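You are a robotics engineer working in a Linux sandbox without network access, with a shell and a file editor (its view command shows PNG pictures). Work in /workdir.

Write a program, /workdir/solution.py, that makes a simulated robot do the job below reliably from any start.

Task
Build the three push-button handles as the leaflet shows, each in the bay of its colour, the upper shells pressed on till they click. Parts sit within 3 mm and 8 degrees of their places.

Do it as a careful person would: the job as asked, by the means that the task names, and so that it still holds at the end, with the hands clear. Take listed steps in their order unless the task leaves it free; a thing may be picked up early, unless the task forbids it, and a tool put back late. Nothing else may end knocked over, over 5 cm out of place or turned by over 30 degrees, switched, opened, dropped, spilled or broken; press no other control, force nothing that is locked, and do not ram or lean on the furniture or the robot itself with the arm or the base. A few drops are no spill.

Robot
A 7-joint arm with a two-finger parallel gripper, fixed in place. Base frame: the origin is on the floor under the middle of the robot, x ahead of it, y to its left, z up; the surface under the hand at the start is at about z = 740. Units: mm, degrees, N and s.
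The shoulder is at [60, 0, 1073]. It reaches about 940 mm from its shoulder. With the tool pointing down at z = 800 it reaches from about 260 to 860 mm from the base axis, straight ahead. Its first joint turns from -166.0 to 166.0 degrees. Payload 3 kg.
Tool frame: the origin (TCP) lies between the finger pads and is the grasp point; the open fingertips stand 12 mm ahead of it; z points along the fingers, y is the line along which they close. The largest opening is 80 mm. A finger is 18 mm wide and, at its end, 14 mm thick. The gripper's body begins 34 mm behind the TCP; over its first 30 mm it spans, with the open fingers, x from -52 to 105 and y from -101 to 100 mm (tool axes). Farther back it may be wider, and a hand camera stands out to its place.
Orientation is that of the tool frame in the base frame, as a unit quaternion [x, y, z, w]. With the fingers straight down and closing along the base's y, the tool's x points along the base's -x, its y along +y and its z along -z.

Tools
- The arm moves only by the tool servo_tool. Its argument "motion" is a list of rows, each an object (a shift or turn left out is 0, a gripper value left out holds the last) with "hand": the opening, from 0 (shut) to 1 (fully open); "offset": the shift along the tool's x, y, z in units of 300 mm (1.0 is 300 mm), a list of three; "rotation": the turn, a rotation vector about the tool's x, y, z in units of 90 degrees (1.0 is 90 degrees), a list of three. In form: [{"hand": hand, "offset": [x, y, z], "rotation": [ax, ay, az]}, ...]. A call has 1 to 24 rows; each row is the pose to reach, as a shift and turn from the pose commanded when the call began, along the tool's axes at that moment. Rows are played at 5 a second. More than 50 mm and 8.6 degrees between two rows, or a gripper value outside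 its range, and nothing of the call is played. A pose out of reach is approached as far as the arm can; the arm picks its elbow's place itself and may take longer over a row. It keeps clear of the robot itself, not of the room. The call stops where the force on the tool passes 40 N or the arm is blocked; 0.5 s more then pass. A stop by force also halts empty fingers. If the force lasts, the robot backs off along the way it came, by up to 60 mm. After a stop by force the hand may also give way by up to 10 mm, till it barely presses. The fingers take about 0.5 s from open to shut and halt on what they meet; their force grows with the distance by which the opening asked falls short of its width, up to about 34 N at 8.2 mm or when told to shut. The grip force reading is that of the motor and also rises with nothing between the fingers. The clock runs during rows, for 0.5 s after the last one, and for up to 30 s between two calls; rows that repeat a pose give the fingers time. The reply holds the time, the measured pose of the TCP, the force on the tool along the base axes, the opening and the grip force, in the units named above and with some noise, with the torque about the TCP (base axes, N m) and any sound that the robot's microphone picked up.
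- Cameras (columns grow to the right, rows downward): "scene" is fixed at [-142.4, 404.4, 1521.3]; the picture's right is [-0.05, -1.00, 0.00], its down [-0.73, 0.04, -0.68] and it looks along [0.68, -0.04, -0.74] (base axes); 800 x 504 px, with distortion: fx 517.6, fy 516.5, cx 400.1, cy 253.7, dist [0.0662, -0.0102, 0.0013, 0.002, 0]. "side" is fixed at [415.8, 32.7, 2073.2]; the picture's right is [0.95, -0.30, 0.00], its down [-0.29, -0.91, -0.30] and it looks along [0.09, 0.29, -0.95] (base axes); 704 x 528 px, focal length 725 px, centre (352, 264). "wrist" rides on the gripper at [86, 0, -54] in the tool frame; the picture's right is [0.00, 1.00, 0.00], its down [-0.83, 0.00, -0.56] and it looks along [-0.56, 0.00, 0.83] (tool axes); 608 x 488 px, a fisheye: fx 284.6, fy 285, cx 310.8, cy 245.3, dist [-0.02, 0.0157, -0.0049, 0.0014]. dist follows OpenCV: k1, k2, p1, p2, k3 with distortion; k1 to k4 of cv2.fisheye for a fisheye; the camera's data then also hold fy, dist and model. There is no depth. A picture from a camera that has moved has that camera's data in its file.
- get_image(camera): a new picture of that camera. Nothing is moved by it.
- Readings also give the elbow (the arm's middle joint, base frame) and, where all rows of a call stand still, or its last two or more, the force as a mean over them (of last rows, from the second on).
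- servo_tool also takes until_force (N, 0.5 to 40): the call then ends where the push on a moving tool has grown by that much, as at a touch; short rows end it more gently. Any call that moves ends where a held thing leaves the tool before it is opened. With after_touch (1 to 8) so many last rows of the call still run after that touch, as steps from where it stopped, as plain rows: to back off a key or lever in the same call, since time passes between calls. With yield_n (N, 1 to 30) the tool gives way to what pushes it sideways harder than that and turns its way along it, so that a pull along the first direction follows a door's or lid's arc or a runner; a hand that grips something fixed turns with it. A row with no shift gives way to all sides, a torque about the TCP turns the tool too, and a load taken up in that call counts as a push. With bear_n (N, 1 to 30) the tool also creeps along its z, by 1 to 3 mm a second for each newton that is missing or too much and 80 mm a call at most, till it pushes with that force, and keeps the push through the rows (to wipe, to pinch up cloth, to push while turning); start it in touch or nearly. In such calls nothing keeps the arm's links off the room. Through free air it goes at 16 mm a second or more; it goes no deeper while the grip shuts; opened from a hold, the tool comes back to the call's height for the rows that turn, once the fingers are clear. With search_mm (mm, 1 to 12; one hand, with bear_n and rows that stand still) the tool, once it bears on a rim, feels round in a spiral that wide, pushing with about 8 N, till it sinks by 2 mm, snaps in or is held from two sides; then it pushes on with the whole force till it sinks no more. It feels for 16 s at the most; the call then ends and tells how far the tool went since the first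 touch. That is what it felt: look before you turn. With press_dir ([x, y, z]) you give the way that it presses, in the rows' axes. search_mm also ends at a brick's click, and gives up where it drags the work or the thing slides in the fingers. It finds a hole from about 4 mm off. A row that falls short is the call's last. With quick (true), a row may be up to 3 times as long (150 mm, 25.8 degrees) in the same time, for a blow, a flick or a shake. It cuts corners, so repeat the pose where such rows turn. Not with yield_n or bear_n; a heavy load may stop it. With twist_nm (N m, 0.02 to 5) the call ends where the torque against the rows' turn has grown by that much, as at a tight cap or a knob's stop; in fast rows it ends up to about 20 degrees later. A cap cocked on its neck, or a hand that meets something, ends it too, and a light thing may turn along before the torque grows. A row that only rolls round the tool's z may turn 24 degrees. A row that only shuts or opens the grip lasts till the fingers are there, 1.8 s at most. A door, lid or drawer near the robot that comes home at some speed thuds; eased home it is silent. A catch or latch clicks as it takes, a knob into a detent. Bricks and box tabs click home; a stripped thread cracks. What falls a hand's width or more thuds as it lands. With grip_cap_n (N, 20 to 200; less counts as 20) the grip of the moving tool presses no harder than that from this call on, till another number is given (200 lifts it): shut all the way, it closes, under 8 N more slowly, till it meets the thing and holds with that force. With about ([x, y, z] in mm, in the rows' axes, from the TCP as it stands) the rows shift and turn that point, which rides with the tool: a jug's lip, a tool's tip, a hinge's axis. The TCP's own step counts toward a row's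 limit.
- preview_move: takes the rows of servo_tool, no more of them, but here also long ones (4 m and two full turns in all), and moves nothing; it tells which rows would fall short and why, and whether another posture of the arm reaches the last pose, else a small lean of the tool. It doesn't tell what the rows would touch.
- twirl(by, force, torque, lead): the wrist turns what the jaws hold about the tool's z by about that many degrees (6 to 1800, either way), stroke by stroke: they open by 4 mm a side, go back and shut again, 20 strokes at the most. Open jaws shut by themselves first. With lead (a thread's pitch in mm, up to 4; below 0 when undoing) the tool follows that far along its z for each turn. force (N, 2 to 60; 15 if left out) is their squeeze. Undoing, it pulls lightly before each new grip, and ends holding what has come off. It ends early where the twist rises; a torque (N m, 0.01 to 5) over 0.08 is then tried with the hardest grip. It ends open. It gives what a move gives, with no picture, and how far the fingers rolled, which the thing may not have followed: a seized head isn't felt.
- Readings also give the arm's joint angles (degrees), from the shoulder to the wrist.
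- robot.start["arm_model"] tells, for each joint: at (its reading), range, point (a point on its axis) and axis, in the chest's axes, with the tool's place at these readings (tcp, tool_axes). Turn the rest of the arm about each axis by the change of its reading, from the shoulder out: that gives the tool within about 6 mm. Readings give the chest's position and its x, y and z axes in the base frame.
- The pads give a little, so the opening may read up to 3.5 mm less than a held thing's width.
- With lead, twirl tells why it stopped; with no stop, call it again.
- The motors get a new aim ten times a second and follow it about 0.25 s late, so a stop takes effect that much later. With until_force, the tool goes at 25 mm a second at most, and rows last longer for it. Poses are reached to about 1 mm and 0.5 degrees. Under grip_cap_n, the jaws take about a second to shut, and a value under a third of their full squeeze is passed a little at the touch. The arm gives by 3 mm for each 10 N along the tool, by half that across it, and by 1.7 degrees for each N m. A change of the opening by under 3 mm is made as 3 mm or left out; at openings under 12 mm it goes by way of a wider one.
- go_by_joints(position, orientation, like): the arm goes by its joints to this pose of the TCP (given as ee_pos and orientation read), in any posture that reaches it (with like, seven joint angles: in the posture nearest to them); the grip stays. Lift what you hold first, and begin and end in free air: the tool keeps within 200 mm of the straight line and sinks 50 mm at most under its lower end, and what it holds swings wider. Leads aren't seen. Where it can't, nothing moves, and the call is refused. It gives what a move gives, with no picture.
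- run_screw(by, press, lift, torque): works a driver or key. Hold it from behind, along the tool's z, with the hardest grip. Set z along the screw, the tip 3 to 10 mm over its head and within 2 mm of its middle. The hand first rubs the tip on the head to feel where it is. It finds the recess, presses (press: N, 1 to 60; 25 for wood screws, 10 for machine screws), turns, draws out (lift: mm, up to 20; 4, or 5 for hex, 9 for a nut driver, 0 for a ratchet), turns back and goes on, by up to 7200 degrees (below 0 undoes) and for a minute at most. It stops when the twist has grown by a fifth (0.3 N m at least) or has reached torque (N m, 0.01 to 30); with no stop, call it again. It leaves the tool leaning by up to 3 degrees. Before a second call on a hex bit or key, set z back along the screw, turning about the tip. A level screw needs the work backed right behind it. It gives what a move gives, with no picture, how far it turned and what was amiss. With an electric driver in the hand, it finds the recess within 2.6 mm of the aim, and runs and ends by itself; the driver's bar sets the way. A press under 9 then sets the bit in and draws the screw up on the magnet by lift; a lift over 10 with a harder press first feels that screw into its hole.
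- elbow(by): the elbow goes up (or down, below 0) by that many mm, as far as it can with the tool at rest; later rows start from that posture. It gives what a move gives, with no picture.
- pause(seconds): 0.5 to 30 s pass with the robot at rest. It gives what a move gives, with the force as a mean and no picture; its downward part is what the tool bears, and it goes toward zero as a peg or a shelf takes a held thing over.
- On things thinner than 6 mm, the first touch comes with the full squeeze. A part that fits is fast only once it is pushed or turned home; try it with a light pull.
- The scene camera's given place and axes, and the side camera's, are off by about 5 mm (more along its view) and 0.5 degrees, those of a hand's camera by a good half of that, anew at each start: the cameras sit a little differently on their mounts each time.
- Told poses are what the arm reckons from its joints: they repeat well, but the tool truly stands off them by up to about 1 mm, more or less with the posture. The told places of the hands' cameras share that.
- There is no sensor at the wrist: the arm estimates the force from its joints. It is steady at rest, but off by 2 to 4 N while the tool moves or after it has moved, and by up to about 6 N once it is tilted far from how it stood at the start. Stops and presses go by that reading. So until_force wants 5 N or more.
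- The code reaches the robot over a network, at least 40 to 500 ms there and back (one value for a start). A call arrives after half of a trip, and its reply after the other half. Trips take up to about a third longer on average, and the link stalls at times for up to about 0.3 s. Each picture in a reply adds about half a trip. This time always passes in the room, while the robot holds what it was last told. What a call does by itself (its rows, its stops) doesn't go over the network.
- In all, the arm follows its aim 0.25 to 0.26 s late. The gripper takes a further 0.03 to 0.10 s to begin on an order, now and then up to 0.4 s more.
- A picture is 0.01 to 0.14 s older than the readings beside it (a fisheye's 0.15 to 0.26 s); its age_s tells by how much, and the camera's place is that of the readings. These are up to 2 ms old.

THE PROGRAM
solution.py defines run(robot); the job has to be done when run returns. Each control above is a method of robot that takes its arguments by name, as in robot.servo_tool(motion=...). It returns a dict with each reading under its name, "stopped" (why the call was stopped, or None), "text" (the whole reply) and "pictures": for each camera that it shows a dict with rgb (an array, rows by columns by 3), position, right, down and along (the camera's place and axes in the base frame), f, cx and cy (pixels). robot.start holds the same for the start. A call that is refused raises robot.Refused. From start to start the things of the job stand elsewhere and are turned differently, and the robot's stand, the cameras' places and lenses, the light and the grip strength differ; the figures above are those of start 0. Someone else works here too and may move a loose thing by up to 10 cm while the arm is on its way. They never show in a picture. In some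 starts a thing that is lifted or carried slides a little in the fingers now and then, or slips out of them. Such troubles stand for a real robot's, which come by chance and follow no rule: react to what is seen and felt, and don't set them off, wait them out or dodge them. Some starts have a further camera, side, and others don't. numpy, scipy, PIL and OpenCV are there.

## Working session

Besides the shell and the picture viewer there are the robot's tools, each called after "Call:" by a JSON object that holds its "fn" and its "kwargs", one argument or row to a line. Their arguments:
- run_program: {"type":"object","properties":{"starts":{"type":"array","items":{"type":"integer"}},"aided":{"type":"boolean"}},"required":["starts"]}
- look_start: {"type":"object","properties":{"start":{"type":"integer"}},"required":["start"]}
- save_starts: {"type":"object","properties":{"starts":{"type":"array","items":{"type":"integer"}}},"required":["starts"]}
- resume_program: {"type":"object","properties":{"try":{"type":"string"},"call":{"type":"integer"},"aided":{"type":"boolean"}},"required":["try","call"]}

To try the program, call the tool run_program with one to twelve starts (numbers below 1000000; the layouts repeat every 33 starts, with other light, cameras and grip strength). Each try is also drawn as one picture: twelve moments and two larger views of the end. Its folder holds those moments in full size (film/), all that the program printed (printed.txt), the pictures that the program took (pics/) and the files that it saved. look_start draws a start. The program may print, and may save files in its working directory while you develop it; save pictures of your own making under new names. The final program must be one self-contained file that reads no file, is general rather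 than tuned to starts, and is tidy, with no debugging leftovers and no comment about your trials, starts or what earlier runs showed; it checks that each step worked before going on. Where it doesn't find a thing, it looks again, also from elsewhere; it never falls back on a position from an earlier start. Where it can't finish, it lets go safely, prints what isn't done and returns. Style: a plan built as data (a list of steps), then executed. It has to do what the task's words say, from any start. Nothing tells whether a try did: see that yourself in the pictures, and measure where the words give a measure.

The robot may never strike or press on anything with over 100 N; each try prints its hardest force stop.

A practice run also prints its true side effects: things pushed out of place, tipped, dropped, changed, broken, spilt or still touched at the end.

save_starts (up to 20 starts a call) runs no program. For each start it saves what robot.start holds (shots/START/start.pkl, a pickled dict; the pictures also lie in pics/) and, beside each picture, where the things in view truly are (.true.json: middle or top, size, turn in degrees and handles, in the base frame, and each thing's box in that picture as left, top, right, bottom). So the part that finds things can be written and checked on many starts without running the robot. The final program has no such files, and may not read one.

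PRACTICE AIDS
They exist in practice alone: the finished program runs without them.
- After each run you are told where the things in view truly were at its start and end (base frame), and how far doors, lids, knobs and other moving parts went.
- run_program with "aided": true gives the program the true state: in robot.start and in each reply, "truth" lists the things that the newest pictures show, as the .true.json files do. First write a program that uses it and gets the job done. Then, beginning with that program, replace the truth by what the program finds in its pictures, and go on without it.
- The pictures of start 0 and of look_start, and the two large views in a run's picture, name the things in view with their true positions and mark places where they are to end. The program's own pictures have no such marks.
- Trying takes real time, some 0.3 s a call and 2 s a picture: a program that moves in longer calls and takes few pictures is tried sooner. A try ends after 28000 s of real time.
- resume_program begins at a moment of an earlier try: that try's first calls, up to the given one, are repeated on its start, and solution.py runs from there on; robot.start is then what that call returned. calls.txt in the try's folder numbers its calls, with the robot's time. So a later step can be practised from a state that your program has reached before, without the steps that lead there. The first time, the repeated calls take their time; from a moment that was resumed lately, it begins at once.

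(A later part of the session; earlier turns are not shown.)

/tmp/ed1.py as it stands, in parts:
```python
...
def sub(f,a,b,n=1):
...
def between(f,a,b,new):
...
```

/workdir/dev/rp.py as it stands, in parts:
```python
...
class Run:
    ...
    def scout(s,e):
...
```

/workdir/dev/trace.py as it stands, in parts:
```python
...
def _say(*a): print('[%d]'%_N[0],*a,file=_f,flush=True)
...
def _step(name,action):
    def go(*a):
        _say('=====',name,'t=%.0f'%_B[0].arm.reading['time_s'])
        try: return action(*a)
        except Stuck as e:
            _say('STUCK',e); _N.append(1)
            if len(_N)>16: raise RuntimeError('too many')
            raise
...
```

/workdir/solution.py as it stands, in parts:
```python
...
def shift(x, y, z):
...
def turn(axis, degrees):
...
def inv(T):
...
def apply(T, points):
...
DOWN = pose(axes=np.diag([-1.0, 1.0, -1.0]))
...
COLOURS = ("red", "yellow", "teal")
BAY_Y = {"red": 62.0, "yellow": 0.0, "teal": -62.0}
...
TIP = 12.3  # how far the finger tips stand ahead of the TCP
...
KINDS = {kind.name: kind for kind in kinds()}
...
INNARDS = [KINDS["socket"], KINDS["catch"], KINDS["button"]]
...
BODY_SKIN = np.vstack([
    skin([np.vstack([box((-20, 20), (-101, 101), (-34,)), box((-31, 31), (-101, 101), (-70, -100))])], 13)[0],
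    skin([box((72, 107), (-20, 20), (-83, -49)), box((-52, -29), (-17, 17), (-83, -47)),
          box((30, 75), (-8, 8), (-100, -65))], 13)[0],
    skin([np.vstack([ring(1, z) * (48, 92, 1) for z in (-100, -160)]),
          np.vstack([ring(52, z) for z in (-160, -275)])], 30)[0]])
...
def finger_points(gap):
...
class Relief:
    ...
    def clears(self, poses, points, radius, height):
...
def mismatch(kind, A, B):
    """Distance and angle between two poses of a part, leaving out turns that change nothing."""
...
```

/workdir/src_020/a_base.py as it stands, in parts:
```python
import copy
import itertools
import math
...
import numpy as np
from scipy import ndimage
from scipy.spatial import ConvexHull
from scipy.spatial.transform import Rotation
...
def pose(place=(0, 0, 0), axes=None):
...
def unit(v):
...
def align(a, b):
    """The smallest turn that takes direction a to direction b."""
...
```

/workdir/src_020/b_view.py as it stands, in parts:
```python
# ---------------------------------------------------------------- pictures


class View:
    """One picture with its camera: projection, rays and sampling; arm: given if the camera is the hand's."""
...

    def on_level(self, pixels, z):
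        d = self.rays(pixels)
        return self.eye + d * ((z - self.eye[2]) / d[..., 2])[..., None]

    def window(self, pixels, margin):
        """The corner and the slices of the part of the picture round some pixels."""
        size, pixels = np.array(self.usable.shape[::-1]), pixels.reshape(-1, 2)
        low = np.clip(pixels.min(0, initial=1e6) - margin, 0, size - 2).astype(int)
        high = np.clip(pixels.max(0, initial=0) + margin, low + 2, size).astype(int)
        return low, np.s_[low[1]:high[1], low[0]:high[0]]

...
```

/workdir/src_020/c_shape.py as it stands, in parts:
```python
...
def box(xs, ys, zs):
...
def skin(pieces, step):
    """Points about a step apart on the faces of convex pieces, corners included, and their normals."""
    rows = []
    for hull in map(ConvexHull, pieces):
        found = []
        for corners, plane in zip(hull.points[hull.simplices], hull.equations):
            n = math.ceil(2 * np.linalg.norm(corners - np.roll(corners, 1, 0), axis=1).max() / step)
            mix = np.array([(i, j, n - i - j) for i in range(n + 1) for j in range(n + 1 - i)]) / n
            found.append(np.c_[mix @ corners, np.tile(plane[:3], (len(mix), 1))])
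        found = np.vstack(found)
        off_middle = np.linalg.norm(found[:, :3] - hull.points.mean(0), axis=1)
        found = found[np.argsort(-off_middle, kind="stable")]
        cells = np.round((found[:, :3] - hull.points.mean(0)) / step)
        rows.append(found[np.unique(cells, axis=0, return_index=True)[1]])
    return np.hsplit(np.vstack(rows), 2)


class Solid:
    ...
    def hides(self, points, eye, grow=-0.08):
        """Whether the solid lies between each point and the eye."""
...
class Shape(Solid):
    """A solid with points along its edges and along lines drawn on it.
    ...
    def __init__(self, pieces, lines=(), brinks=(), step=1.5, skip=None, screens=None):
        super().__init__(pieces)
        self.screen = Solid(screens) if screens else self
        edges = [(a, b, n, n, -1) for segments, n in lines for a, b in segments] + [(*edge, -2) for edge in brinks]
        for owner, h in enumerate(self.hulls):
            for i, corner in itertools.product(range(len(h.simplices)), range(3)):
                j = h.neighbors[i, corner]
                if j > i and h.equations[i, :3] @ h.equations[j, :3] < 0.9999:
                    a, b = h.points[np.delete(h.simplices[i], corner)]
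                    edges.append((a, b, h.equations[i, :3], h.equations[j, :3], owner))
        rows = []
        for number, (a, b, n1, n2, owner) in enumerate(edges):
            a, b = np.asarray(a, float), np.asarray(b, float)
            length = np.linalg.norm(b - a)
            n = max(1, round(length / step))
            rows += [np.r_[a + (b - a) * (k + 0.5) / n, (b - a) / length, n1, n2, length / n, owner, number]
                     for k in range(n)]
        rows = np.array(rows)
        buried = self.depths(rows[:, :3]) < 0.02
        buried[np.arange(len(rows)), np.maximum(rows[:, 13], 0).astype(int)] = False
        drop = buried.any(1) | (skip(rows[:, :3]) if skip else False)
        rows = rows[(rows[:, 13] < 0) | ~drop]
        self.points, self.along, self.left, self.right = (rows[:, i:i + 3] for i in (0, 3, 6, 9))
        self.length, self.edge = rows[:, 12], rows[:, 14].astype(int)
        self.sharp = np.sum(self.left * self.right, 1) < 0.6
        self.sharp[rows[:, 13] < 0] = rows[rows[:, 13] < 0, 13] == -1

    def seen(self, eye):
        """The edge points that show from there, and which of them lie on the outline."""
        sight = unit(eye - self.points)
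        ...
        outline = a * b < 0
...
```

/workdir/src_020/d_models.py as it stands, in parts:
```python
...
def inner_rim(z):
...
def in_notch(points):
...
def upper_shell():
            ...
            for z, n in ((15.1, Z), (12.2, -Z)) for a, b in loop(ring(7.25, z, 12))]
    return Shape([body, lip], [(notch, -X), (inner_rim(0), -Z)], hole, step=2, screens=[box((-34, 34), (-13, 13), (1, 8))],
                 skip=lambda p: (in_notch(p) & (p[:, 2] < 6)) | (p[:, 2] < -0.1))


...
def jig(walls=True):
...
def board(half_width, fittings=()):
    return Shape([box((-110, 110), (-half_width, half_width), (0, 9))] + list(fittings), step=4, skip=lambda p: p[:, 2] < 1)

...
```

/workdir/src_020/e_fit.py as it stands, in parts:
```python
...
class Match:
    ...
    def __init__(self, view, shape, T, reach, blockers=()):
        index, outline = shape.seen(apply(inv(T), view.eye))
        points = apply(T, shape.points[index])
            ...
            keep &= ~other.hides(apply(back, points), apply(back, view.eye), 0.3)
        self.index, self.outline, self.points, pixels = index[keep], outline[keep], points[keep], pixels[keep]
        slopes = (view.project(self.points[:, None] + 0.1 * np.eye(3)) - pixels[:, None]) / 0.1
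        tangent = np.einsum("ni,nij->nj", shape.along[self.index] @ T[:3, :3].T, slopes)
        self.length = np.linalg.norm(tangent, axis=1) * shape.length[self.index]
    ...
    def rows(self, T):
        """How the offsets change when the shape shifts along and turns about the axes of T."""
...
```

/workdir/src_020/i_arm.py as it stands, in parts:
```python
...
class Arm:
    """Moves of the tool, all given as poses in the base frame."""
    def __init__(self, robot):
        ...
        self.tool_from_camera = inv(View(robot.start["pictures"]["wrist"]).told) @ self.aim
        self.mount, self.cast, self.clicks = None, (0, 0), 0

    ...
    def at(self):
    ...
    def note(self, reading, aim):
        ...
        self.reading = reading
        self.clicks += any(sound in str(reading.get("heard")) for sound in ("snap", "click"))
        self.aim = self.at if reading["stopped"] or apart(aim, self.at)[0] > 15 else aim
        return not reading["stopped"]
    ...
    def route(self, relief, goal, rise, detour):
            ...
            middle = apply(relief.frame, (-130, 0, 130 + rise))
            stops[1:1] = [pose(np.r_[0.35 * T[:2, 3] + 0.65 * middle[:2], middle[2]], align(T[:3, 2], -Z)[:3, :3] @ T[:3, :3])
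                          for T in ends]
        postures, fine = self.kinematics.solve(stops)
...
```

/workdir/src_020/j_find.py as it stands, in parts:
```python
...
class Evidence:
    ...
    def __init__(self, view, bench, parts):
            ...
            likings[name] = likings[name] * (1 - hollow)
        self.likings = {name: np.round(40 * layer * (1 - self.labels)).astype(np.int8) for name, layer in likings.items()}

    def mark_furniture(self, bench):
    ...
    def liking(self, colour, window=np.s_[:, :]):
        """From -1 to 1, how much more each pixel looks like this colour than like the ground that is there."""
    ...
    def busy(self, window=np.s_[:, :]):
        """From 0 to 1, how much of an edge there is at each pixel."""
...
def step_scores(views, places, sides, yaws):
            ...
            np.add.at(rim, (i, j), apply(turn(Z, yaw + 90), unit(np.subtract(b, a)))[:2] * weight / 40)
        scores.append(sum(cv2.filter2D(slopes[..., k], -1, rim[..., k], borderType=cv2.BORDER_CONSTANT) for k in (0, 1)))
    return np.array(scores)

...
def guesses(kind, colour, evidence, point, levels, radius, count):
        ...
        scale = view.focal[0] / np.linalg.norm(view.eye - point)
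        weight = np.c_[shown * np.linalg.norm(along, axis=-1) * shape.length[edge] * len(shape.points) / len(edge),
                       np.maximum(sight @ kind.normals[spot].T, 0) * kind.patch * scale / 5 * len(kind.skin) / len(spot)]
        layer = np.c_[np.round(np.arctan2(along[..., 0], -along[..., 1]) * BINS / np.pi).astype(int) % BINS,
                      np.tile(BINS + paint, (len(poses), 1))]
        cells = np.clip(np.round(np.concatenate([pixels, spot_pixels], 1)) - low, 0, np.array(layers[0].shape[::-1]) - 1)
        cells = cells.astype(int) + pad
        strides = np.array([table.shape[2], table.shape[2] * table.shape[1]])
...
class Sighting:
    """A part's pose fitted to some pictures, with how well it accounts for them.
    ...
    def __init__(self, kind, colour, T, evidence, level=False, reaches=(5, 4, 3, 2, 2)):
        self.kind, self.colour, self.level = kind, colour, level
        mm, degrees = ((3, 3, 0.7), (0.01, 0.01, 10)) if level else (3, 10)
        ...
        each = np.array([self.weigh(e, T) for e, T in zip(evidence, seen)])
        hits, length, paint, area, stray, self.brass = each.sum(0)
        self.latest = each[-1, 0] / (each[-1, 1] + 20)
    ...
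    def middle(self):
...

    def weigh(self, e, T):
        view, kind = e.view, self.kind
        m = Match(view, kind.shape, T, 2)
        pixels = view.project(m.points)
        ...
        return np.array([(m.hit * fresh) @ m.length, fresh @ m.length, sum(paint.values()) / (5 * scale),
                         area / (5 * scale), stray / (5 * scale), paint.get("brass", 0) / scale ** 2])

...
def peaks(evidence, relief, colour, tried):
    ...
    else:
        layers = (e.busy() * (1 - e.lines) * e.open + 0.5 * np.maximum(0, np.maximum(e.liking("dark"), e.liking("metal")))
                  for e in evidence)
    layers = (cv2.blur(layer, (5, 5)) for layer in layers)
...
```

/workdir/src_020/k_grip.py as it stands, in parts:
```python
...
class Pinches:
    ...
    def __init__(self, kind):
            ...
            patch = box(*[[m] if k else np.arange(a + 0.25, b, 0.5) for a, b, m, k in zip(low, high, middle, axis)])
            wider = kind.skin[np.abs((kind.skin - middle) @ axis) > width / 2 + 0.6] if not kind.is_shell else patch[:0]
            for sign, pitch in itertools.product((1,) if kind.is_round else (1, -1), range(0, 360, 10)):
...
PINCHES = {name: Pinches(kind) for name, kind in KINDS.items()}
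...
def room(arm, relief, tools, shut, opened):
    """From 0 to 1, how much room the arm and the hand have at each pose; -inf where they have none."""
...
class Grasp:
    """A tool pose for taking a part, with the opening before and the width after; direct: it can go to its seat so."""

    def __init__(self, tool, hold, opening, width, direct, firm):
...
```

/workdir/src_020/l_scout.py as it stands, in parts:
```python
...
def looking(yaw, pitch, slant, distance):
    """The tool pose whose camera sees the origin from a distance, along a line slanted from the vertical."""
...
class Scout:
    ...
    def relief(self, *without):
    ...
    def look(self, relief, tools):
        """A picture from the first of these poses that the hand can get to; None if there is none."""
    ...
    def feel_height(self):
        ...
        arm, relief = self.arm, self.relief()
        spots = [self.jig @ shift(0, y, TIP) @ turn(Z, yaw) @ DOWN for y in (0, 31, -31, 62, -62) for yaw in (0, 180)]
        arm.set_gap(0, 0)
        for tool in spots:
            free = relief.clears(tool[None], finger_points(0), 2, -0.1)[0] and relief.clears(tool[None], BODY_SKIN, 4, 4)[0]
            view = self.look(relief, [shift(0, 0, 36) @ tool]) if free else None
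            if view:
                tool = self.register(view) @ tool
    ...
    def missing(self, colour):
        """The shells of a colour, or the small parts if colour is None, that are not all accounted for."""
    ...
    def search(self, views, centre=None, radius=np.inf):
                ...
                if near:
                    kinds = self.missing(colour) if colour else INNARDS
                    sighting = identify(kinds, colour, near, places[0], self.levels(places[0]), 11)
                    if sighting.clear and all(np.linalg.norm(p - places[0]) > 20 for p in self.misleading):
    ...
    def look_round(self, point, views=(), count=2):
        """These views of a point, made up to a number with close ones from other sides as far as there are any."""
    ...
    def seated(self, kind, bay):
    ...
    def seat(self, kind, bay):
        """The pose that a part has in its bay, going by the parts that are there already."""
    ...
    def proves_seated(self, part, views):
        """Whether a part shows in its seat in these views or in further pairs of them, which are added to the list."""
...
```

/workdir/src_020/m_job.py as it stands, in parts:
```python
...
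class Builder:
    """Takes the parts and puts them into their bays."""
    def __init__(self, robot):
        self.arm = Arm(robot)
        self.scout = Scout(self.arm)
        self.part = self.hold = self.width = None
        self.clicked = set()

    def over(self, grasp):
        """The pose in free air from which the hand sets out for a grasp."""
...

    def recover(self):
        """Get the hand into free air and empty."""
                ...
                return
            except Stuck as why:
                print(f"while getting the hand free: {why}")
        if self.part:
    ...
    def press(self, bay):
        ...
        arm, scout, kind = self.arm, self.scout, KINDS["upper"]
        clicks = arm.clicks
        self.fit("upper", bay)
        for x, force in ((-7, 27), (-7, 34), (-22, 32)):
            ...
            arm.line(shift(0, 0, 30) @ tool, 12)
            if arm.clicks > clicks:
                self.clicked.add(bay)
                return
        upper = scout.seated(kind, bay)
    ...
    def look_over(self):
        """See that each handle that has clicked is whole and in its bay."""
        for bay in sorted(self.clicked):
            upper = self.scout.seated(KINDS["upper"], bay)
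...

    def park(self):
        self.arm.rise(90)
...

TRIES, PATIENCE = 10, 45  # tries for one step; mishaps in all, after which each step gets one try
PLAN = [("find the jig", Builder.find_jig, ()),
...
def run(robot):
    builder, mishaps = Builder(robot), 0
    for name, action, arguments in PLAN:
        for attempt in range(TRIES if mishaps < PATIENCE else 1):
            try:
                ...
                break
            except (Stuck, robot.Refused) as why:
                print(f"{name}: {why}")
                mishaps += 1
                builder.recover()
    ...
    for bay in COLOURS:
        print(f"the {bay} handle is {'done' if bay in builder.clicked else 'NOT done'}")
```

```bash
cd /workdir; cat > /tmp/e.py <<'E'
exec(open('/tmp/ed1.py').read())
sub('a_base.py','import copy\n','''"""Builds the three push-button handles in their jig.

The hand's camera is calibrated on the jig. The parts are found by fitting their shapes to the edges and colours in its
pictures. Each one is taken, turned upright if need be, lowered into its seat by feel and looked at there, and the upper
shells are pressed on till they click. The plan is at the end of the file. Lengths are in mm, angles in degrees.
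"""
import copy
''')
sub('a_base.py','from scipy import ndimage\n','')
between('b_view.py','    def on_level','    def window','')
# Shape: no edge numbers, no outline flags
sub('c_shape.py','for number, (a, b, n1, n2, owner) in enumerate(edges):','for a, b, n1, n2, owner in edges:')
sub('c_shape.py','''            rows += [np.r_[a + (b - a) * (k + 0.5) / n, (b - a) / length, n1, n2, length / n, owner, number]
                     for k in range(n)]''','''            rows += [np.r_[a + (b - a) * (k + 0.5) / n, (b - a) / length, n1, n2, length / n, owner] for k in range(n)]''')
sub('c_shape.py','self.length, self.edge = rows[:, 12], rows[:, 14].astype(int)','self.length = rows[:, 12]')
between('c_shape.py','        """The edge points that show from there',None,'''        """The numbers of the edge points that show from there."""
        sight = unit(eye - self.points)
        a, b = np.einsum("ij,ij->i", sight, self.left), np.einsum("ij,ij->i", sight, self.right)
        index = np.flatnonzero((a * b < 0) | (self.sharp & (np.minimum(a, b) > 0.15)))
        return index[~self.screen.hides(self.points[index], eye)]
''')
sub('e_fit.py','index, outline = shape.seen(','index = shape.seen(')
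sub('e_fit.py','self.index, self.outline, self.points, pixels = index[keep], outline[keep], points[keep], pixels[keep]','index, self.points, pixels = index[keep], points[keep], pixels[keep]')
sub('e_fit.py','[self.index]','[index]',n=0)
sub('e_fit.py','pictures\n\n\nSWELL','pictures\n\nSWELL')
sub('d_models.py','''    return Shape([body, lip], [(notch, -X), (inner_rim(0), -Z)], hole, step=2, screens=[box((-34, 34), (-13, 13), (1, 8))],
                 skip=lambda p: (in_notch(p) & (p[:, 2] < 6)) | (p[:, 2] < -0.1))''','''    return Shape([body, lip], [(notch, -X), (inner_rim(0), -Z)], hole, step=2,
                 skip=lambda p: (in_notch(p) & (p[:, 2] < 6)) | (p[:, 2] < -0.1),
                 screens=[box((-34, 34), (-13, 13), (1, 8))])''')
sub('d_models.py','''    return Shape([box((-110, 110), (-half_width, half_width), (0, 9))] + list(fittings), step=4, skip=lambda p: p[:, 2] < 1)''','''    slab = box((-110, 110), (-half_width, half_width), (0, 9))
    return Shape([slab, *fittings], step=4, skip=lambda p: p[:, 2] < 1)''')
sub('i_arm.py','''            stops[1:1] = [pose(np.r_[0.35 * T[:2, 3] + 0.65 * middle[:2], middle[2]], align(T[:3, 2], -Z)[:3, :3] @ T[:3, :3])
                          for T in ends]''','''            places = [np.r_[0.35 * T[:2, 3] + 0.65 * middle[:2], middle[2]] for T in ends]
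            stops[1:1] = [pose(place, (align(T[:3, 2], -Z) @ T)[:3, :3]) for place, T in zip(places, ends)]''')
sub('j_find.py','''        self.likings = {name: np.round(40 * layer * (1 - self.labels)).astype(np.int8) for name, layer in likings.items()}''','''        self.likings = {name: np.round(40 * layer * (1 - self.labels)).astype(np.int8)
                        for name, layer in likings.items()}''')
sub('j_find.py','''        scores.append(sum(cv2.filter2D(slopes[..., k], -1, rim[..., k], borderType=cv2.BORDER_CONSTANT) for k in (0, 1)))''','''        scores.append(sum(cv2.filter2D(slopes[..., k], -1, rim[..., k], borderType=cv2.BORDER_CONSTANT)
                          for k in (0, 1)))''')
sub('j_find.py','''        weight = np.c_[shown * np.linalg.norm(along, axis=-1) * shape.length[edge] * len(shape.points) / len(edge),
                       np.maximum(sight @ kind.normals[spot].T, 0) * kind.patch * scale / 5 * len(kind.skin) / len(spot)]''','''        facing = np.maximum(sight @ kind.normals[spot].T, 0)
        weight = np.c_[shown * np.linalg.norm(along, axis=-1) * shape.length[edge] * len(shape.points) / len(edge),
                       facing * kind.patch * scale / 5 * len(kind.skin) / len(spot)]''')
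sub('j_find.py','''        cells = np.clip(np.round(np.concatenate([pixels, spot_pixels], 1)) - low, 0, np.array(layers[0].shape[::-1]) - 1)
        cells = cells.astype(int) + pad''','''        cells = np.round(np.concatenate([pixels, spot_pixels], 1)) - low
        cells = np.clip(cells, 0, np.array(layers[0].shape[::-1]) - 1).astype(int) + pad''')
sub('j_find.py','''    found = []
    for sighting in sorted((Sighting(kind, colour, T, evidence, reaches=reaches) for T in starts), key=lambda s: -s.rating)[:3]:''','''    rough, found = [Sighting(kind, colour, T, evidence, reaches=reaches) for T in starts], []
    for sighting in sorted(rough, key=lambda s: -s.rating)[:3]:''')
sub('j_find.py','''        layers = (e.busy() * (1 - e.lines) * e.open + 0.5 * np.maximum(0, np.maximum(e.liking("dark"), e.liking("metal")))
                  for e in evidence)''','''        layers = (e.busy() * (1 - e.lines) * e.open + 0.5 * np.maximum(e.liking("dark"), e.liking("metal")).clip(0)
                  for e in evidence)''')
sub('j_find.py','self.kind, self.colour, self.level = kind, colour, level','self.kind, self.colour = kind, colour')
sub('j_find.py','stray, self.brass = each.sum(0)','stray = each.sum(0)')
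sub('j_find.py','''stray / (5 * scale), paint.get("brass", 0) / scale ** 2])''','''stray / (5 * scale)])''')
sub('j_find.py','''    def weigh(self, e, T):
''','''    def weigh(self, e, T):
        """In one picture: the edges met and all edges, the colour met and the whole area, and the edges left over."""
''')
sub('k_grip.py','''            wider = kind.skin[np.abs((kind.skin - middle) @ axis) > width / 2 + 0.6] if not kind.is_shell else patch[:0]''','''            wider = kind.skin[np.abs((kind.skin - middle) @ axis) > width / 2 + 0.6] if not kind.is_shell else patch[:0]''')
E
python3 /tmp/e.py; for x in k_grip.py:45 k_grip.py:117 k_grip.py:148 k_grip.py:191 k_grip.py:214 l_scout.py:12 l_scout.py:56 l_scout.py:128 l_scout.py:182 l_scout.py:242 l_scout.py:290 m_job.py:54 m_job.py:125; do sed -n "${x#*:}p" src/${x%:*}; done; grep -n "on_level\|\.outline\|\.brass\|\.edge\b" dev/lib.py dev/trace.py dev/t39.py dev/t52.py
```

```text
        """Whether fingers that close along these directions, in the pinches' own frames, turn the part off its faces."""
    scores = (room(arm, relief, tools, widths, opened) - 0.1 * np.abs(tools[:, :3, 0] @ seat[:3, 1])).reshape(len(seats), -1)
        self.tool, self.hold, self.opening, self.width, self.direct, self.firm = tool, hold, opening, width, direct, firm
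    """The best way to take a part for its seat or, failing that, for laying it down elsewhere; None if there is none."""
# ---------------------------------------------------------------- ways to slide a part that can't be taken where it lies
CLOSE_LOOKS = np.array([looking(yaw, pitch, slant, distance) for yaw in range(0, 360, 30) for distance in (110, 140, 190)
        """A close picture of a point from a direction unlike those of these eyes; near: a pose to keep the hand like."""
            free = relief.clears(tool[None], finger_points(0), 2, -0.1)[0] and relief.clears(tool[None], BODY_SKIN, 4, 4)[0]
                    sighting = self.sight(self.missing(colour) if colour else INNARDS, colour, closer, sighting.middle, 10)
        blockers = [(part.kind.shape, part.pose) for part in self.parts if np.linalg.norm(part.middle - self.jig[:3, 3]) < 170]
            in_place = np.linalg.norm(off[:2]) < 2.8 and -2.8 < off[2] < 2.5 + proud and mismatch(kind, T, seat)[1] < 6.5
        widths = (grasp.width, grasp.width + 1.5) if grasp.firm else (PINCHES[part.kind.name].widths.min(), grasp.opening)
        merit = free / 10 - np.linalg.norm(spots - arm.at[:3, 3], axis=1) / 150 - np.maximum(np.abs(reach - 530) - 70, 0) / 25
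dev/trace.py:47:    return '%s %s %s mid %s r %.0f e %.2f/%.2f p %.2f b %.0f %s views %s'%('CLEAR' if o.clear else 'fair' if o.fair else 'POOR',colour,o.kind.name,apply(o.pose,o.kind.shape.middle).round(1),o.rating,o.edges,o.latest,o.paint,o.brass,_p(o.pose).split(']')[1],[e.view.call for e in evidence])
```

```bash
cd /workdir; cat > /tmp/e.py <<'E'
exec(open('/tmp/ed1.py').read())
sub('k_grip.py','''"""Whether fingers that close along these directions, in the pinches' own frames, turn the part off its faces."""''','''"""Whether fingers closing along these directions, in the pinches' own frames, turn the part off its faces."""''')
sub('k_grip.py','''    scores = (room(arm, relief, tools, widths, opened) - 0.1 * np.abs(tools[:, :3, 0] @ seat[:3, 1])).reshape(len(seats), -1)
''','''    scores = room(arm, relief, tools, widths, opened) - 0.1 * np.abs(tools[:, :3, 0] @ seat[:3, 1])
    scores = scores.reshape(len(seats), -1)
''')
sub('k_grip.py','''    """A tool pose for taking a part, with the opening before and the width after; direct: it can go to its seat so."""
''','''    """A tool pose for taking a part, the same in the part's frame, and the opening before and the width after.

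    direct: the part can go to its seat in this hold; firm: the pads close square on its faces.
    """
''')
sub('k_grip.py','''        self.tool, self.hold, self.opening, self.width, self.direct, self.firm = tool, hold, opening, width, direct, firm''','''        self.tool, self.hold, self.opening, self.width = tool, hold, opening, width
        self.direct, self.firm = direct, firm''')
sub('k_grip.py','''"""The best way to take a part for its seat or, failing that, for laying it down elsewhere; None if there is none."""''','''"""The best way to take a part for its seat or, failing that, for laying it down; None if there is none."""''')
sub('k_grip.py',"ways to slide a part that can't be taken where it lies","sliding a part that can't be taken where it lies")
sub('l_scout.py','''CLOSE_LOOKS = np.array([looking(yaw, pitch, slant, distance) for yaw in range(0, 360, 30) for distance in (110, 140, 190)
''','''CLOSE_LOOKS = np.array([looking(yaw, pitch, slant, distance)
                        for yaw in range(0, 360, 30) for distance in (110, 140, 190)
''')
sub('l_scout.py','''"""A close picture of a point from a direction unlike those of these eyes; near: a pose to keep the hand like."""''','''"""A close picture of a point from another side than these eyes; near: a pose to keep the hand like."""''')
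sub('l_scout.py','''        for tool in spots:
            free = relief.clears(tool[None], finger_points(0), 2, -0.1)[0] and relief.clears(tool[None], BODY_SKIN, 4, 4)[0]
            view = self.look(relief, [shift(0, 0, 36) @ tool]) if free else None
''','''        for tool in spots[relief.clears(spots, finger_points(0), 2, -0.1) & relief.clears(spots, BODY_SKIN, 4, 4)]:
            view = self.look(relief, [shift(0, 0, 36) @ tool])
''')
sub('l_scout.py','''        spots = [self.jig @ shift(0, y, TIP) @ turn(Z, yaw) @ DOWN for y in (0, 31, -31, 62, -62) for yaw in (0, 180)]''','''        spots = self.jig @ [shift(0, y, TIP) @ turn(Z, yaw) @ DOWN for y in (0, 31, -31, 62, -62) for yaw in (0, 180)]''')
sub('l_scout.py','''                    sighting = self.sight(self.missing(colour) if colour else INNARDS, colour, closer, sighting.middle, 10)''','''                    kinds = self.missing(colour) if colour else INNARDS
                    sighting = self.sight(kinds, colour, closer, sighting.middle, 10)''')
sub('l_scout.py','''        blockers = [(part.kind.shape, part.pose) for part in self.parts if np.linalg.norm(part.middle - self.jig[:3, 3]) < 170]''','''        blockers = [(part.kind.shape, part.pose) for part in self.parts
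                    if np.linalg.norm(part.middle - self.jig[:3, 3]) < 170]''')
sub('l_scout.py','''            in_place = np.linalg.norm(off[:2]) < 2.8 and -2.8 < off[2] < 2.5 + proud and mismatch(kind, T, seat)[1] < 6.5
            if in_place and seen >= enough:''','''            in_place = np.linalg.norm(off[:2]) < 2.8 and -2.8 < off[2] < 2.5 + proud
            if in_place and mismatch(kind, T, seat)[1] < 6.5 and seen >= enough:''')
sub('m_job.py','''        widths = (grasp.width, grasp.width + 1.5) if grasp.firm else (PINCHES[part.kind.name].widths.min(), grasp.opening)
        if not widths[0] - 5 < arm.gap < widths[1]:''','''        least = grasp.width if grasp.firm else PINCHES[part.kind.name].widths.min()
        if not least - 5 < arm.gap < (grasp.width + 1.5 if grasp.firm else grasp.opening):''')
sub('m_job.py','''        merit = free / 10 - np.linalg.norm(spots - arm.at[:3, 3], axis=1) / 150 - np.maximum(np.abs(reach - 530) - 70, 0) / 25
''','''        merit = free / 10 - np.linalg.norm(spots - arm.at[:3, 3], axis=1) / 150
        merit -= np.maximum(np.abs(reach - 530) - 70, 0) / 25
''')
# clicks by place
sub('i_arm.py','self.mount, self.cast, self.clicks = None, (0, 0), 0','self.mount, self.cast = None, (0, 0)  # how the hand\'s camera sits, and its colour cast\n        self.clicks = []  # where the hand was whenever a click was heard')
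sub('i_arm.py','''        self.clicks += any(sound in str(reading.get("heard")) for sound in ("snap", "click"))
''','''        if any(sound in str(reading.get("heard")) for sound in ("snap", "click")):
            self.clicks.append(self.at[:3, 3])
''')
sub('m_job.py','''        self.clicked = set()
''','''        self.done = set()
''')
sub('m_job.py','''    def recover(self):''','''    def has_clicked(self, bay):
        return any(abs(apply(inv(self.scout.jig), place)[1] - BAY_Y[bay]) < 25 for place in self.arm.clicks)

    def recover(self):''')
sub('m_job.py','''        clicks = arm.clicks
''','')
sub('m_job.py','''            if arm.clicks > clicks:
                self.clicked.add(bay)
                return''','''            if self.has_clicked(bay):
                return''')
between('m_job.py','        for bay in sorted(self.clicked):','    def park','''        for bay in filter(self.has_clicked, COLOURS):
            upper = self.scout.seated(KINDS["upper"], bay)
            if upper and self.scout.proves_seated(upper, self.scout.look_round(upper.middle)):
                self.done.add(bay)
            else:
                print(f"the {bay} handle has clicked but does not look right")

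''')
sub('m_job.py','builder.clicked','builder.done')
sub('m_job.py','''        self.arm = Arm(robot)
''','''        self.arm = Arm(robot)
        self.mishaps = (Stuck, robot.Refused, ValueError)  # the last: a fit that breaks down on a poor picture
''')
sub('m_job.py','except Stuck as why:\n                print(f"while','except self.mishaps as why:\n                print(f"while')
sub('m_job.py','except (Stuck, robot.Refused) as why:','except builder.mishaps as why:')
sub('m_job.py','builder, mishaps = Builder(robot), 0','builder, setbacks = Builder(robot), 0')
sub('m_job.py','if mishaps < PATIENCE','if setbacks < PATIENCE')
sub('m_job.py','                mishaps += 1','                setbacks += 1')
sub('m_job.py','mishaps in all','setbacks in all')
s=open('dev/trace.py').read().replace("p %.2f b %.0f %s views","p %.2f %s views").replace("o.paint,o.brass,","o.paint,").replace("except Stuck as e:\n            _say('STUCK',e)","except (Stuck,ValueError) as e:\n            _say('STUCK',e if isinstance(e,Stuck) else traceback.format_exc())")
open('dev/trace.py','w').write(s)
E
python3 /tmp/e.py
cat > dev/build.sh <<'E'
#!/bin/bash
# usage: build.sh [extra files appended]
cd /workdir; python3 - "$@" <<'P'
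import sys,glob,ast
text='\n\n\n'.join(open(f).read().strip('\n') for f in sorted(glob.glob('src/*.py'))+sys.argv[1:])+'\n'
ast.parse(text); open('solution.py','w').write(text); print(text.count('\n'),'lines')
P
E
dev/build.sh; awk 'length>120{print FILENAME":"FNR": "length}' solution.py; grep -n -B2 -A3 "^# ---" solution.py | grep -v "^--" | awk -F'[-:]' '{print}' | cut -c1-100 | head -120
```

```text
2368 lines
14-from scipy.spatial.transform import Rotation
15-
16:# ---------------------------------------------------------------- poses (4 x 4, mm)
17-
18-X, Y, Z = np.eye(3)
19-
109-
110-
111:# ---------------------------------------------------------------- pictures
112-
113-
114-class View:
215-
216-
217:# ---------------------------------------------------------------- shapes made of convex pieces
218-
219-
220-def box(xs, ys, zs):
335-
336-
337:# ---------------------------------------------------------------- the kit
338-# Each part's frame is that of the finished handle: x away from the colour label, z up.
339-
340-COLOURS = ("red", "yellow", "teal")
445-
446-
447:# ---------------------------------------------------------------- what is known of each kind of
448-
449-
450-class Kind:
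506-
507-
508:# ---------------------------------------------------------------- fitting shapes to the edges i
509-
510-SWELL = 0.2  # by how much bevels and glare may make a thing look thicker or thinner
511-
603-
604-
605:# ---------------------------------------------------------------- colours, and finding the jig 
606-
607-WARM = np.array([0.6, -0.8], np.float32)
608-
652-
653-
654:# ---------------------------------------------------------------- the arm's joints
655-
656-
657-class Kinematics:
716-
717-
718:# ---------------------------------------------------------------- the bench and the room that t
719-# The furniture is given in the jig's frame: the jig is screwed to the bench.
720-
721-TABLE = ((-390, 195), (-412, 352))
797-
798-
799:# ---------------------------------------------------------------- moving
800-
801-
802-class Stuck(Exception):
945-
946-
947:# ---------------------------------------------------------------- finding the boards and the pa
948-
949-SCREWS = [ring(5.5, 0, x, 10) + (0, y, 0) for x in (-54, 54) for y in (-92, 92)]
950-BINS = 8
1377-
1378-
1379:# ---------------------------------------------------------------- ways to hold a part
1380-
1381-FACES = {  # the closing axis, the box between two faces, and the area of them that makes a fir
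1382-    "lower": [(Y, box((-28, 28), (-17, 17), (7.5, 15)), 135)],
1594-
1595-
1596:# ---------------------------------------------------------------- sliding a part that can't be
1597-
1598-SHUT_PADS = box((-9, 9), (-14, 14), (-2, TIP))
1599-POINTINGS = np.array([turn(Z, yaw) @ turn(Y, pitch) @ DOWN
1659-
1660-
1661:# ---------------------------------------------------------------- looking round the bench
1662-
1663-
1664-def looking(yaw, pitch, slant, distance):
1976-
1977-
1978:# ---------------------------------------------------------------- handling the parts
1979-
1980-LIFT = 36.0
1981-
2333-
2334-
2335:# ---------------------------------------------------------------- the plan
2336-
2337-TRIES, PATIENCE = 10, 45  # tries for one step; setbacks in all, after which each step gets one
2338-PLAN = [("find the jig", Builder.find_jig, ()),
```

```bash
cd /workdir; export OMP_NUM_THREADS=1 OPENBLAS_NUM_THREADS=1; (cd dev; timeout 300 python3 t39.py 018_start21 101 269 2>&1 | tail -8); dev/build.sh dev/trace.py
```

```text
Traceback (most recent call last):
  File "/workdir/dev/t39.py", line 10, in <module>
    ims+=[overlay(v,[(o.kind.shape,o.pose)],half=60 if not o.kind.is_shell else 120,k=2.6 if not o.kind.is_shell else 1.3) for v in V[-2:]]
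          ~~~~~~~^^^^^^^^^^^^^^^^^^^^^^^^^^^^^^^^^^^^^^^^^^^^^^^^^^^^^^^^^^^^^^^^^^^^^^^^^^^^^^^^^^^^^^^^^^^^^^^^^^^^^^^^^
  File "/workdir/dev/lib.py", line 16, in overlay
    i,o=sh.seen(apply(inv(T),v.eye)); uv=v.project(apply(T,sh.points[i]))@M[:,:2].T+M[:,2]
    ^^^
ValueError: too many values to unpack (expected 2)
2460 lines
```

```bash
cd /workdir; export OMP_NUM_THREADS=1 OPENBLAS_NUM_THREADS=1; sed -n 1,24p dev/lib.py; cat dev/t39.py
```

```text
import glob,pickle,json,sys,time
sys.path.insert(0,'/workdir/dev')
for _f in sorted(glob.glob('/workdir/src/*.py')):
    exec(compile(open(_f).read(),_f,'exec'))
np.set_printoptions(precision=2,suppress=True,linewidth=170)
def loadpic(path):
    p=json.load(open(path.replace('.png','.json'))); p['rgb']=cv2.imread(path)[:,:,::-1].copy(); return p
def overlay(v,items,centre=None,half=80,k=4,flip=True,dots=True):
    c=v.project(centre if centre is not None else apply(items[0][1],items[0][0].middle))
    M=np.array([[k,0,k*(half-c[0])],[0,k,k*(half-c[1])]],float)
    if flip: M=np.array([[-k,0,k*(half+c[0])],[0,-k,k*(half+c[1])]],float)
    n=int(2*half*k)
    im=cv2.warpAffine(v.image[:,:,::-1],M,(n,n),flags=cv2.INTER_CUBIC)
    if dots:
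      for (sh,T),col in zip(items,itertools.cycle([(0,255,0),(255,0,255),(255,255,0)])):
        i,o=sh.seen(apply(inv(T),v.eye)); uv=v.project(apply(T,sh.points[i]))@M[:,:2].T+M[:,2]
        for q in uv:
            if np.abs(q).max()<1e4: cv2.circle(im,(int(q[0]*8),int(q[1]*8)),7,col,-1,cv2.LINE_AA,3)
    return im
def sheet(ims,cols,path='/workdir/v/a.png'):
    ims=list(ims)
    while len(ims)%cols: ims.append(np.zeros_like(ims[0]))
    cv2.imwrite(path,np.vstack([np.hstack(ims[i:i+cols]) for i in range(0,len(ims),cols)]))
# redo identify events: run call[:index]...
from rp import *
r=Run(sys.argv[1]); ims=[]
for c in sys.argv[2:]:
    c,_,k=c.partition(':'); e=r.events('identify',int(c))[int(k or -1)]; sc=r.scout(e)
    if len(e['seeds']): sc.parts.remove(nearest(sc,e['kinds'][0],e['seeds'][0]))
    V=[r.view(k,e) for k in e['views']]; E=[Evidence(v,sc,sc.parts) for v in V]; t=time.time()
    o=identify([KINDS[k] for k in e['kinds']],e['colour'],E,e['point'],e['levels'],e['radius'],e['seeds'])
    print(c,o.kind.name,o.middle,'r %.0f e %.2f/%.2f'%(o.rating,o.edges,o.latest),'yaw %.0f tilt %.0f'%(heading(o.pose[:3,0]),np.degrees(np.arccos(o.pose[2,2]))),e['levels'],'%.1fs'%(time.time()-t))
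    ims+=[overlay(v,[(o.kind.shape,o.pose)],half=60 if not o.kind.is_shell else 120,k=2.6 if not o.kind.is_shell else 1.3) for v in V[-2:]]
sheet(ims,4)
```

```bash
cd /workdir; export OMP_NUM_THREADS=1 OPENBLAS_NUM_THREADS=1; sed -i 's/i,o=sh.seen(/i=sh.seen(/' dev/lib.py; (cd dev; timeout 300 python3 t39.py 018_start21 101 269 206 2>&1 | tail -8)
```

```text
101 upper [589.42  24.84 756.64] r 1873 e 0.62/0.56 yaw 127 tilt 0 [np.float64(740.5233646793633), np.float64(748.5233646793633)] 1.5s
269 upper [564.66   4.14 762.63] r 1752 e 0.82/0.79 yaw 180 tilt 23 [np.float64(740.5233646793633)] 0.6s
206 catch [ 426.96 -240.13  750.69] r 673 e 0.59/0.57 yaw -134 tilt 0 [np.float64(740.5233646793633)] 1.0s
```

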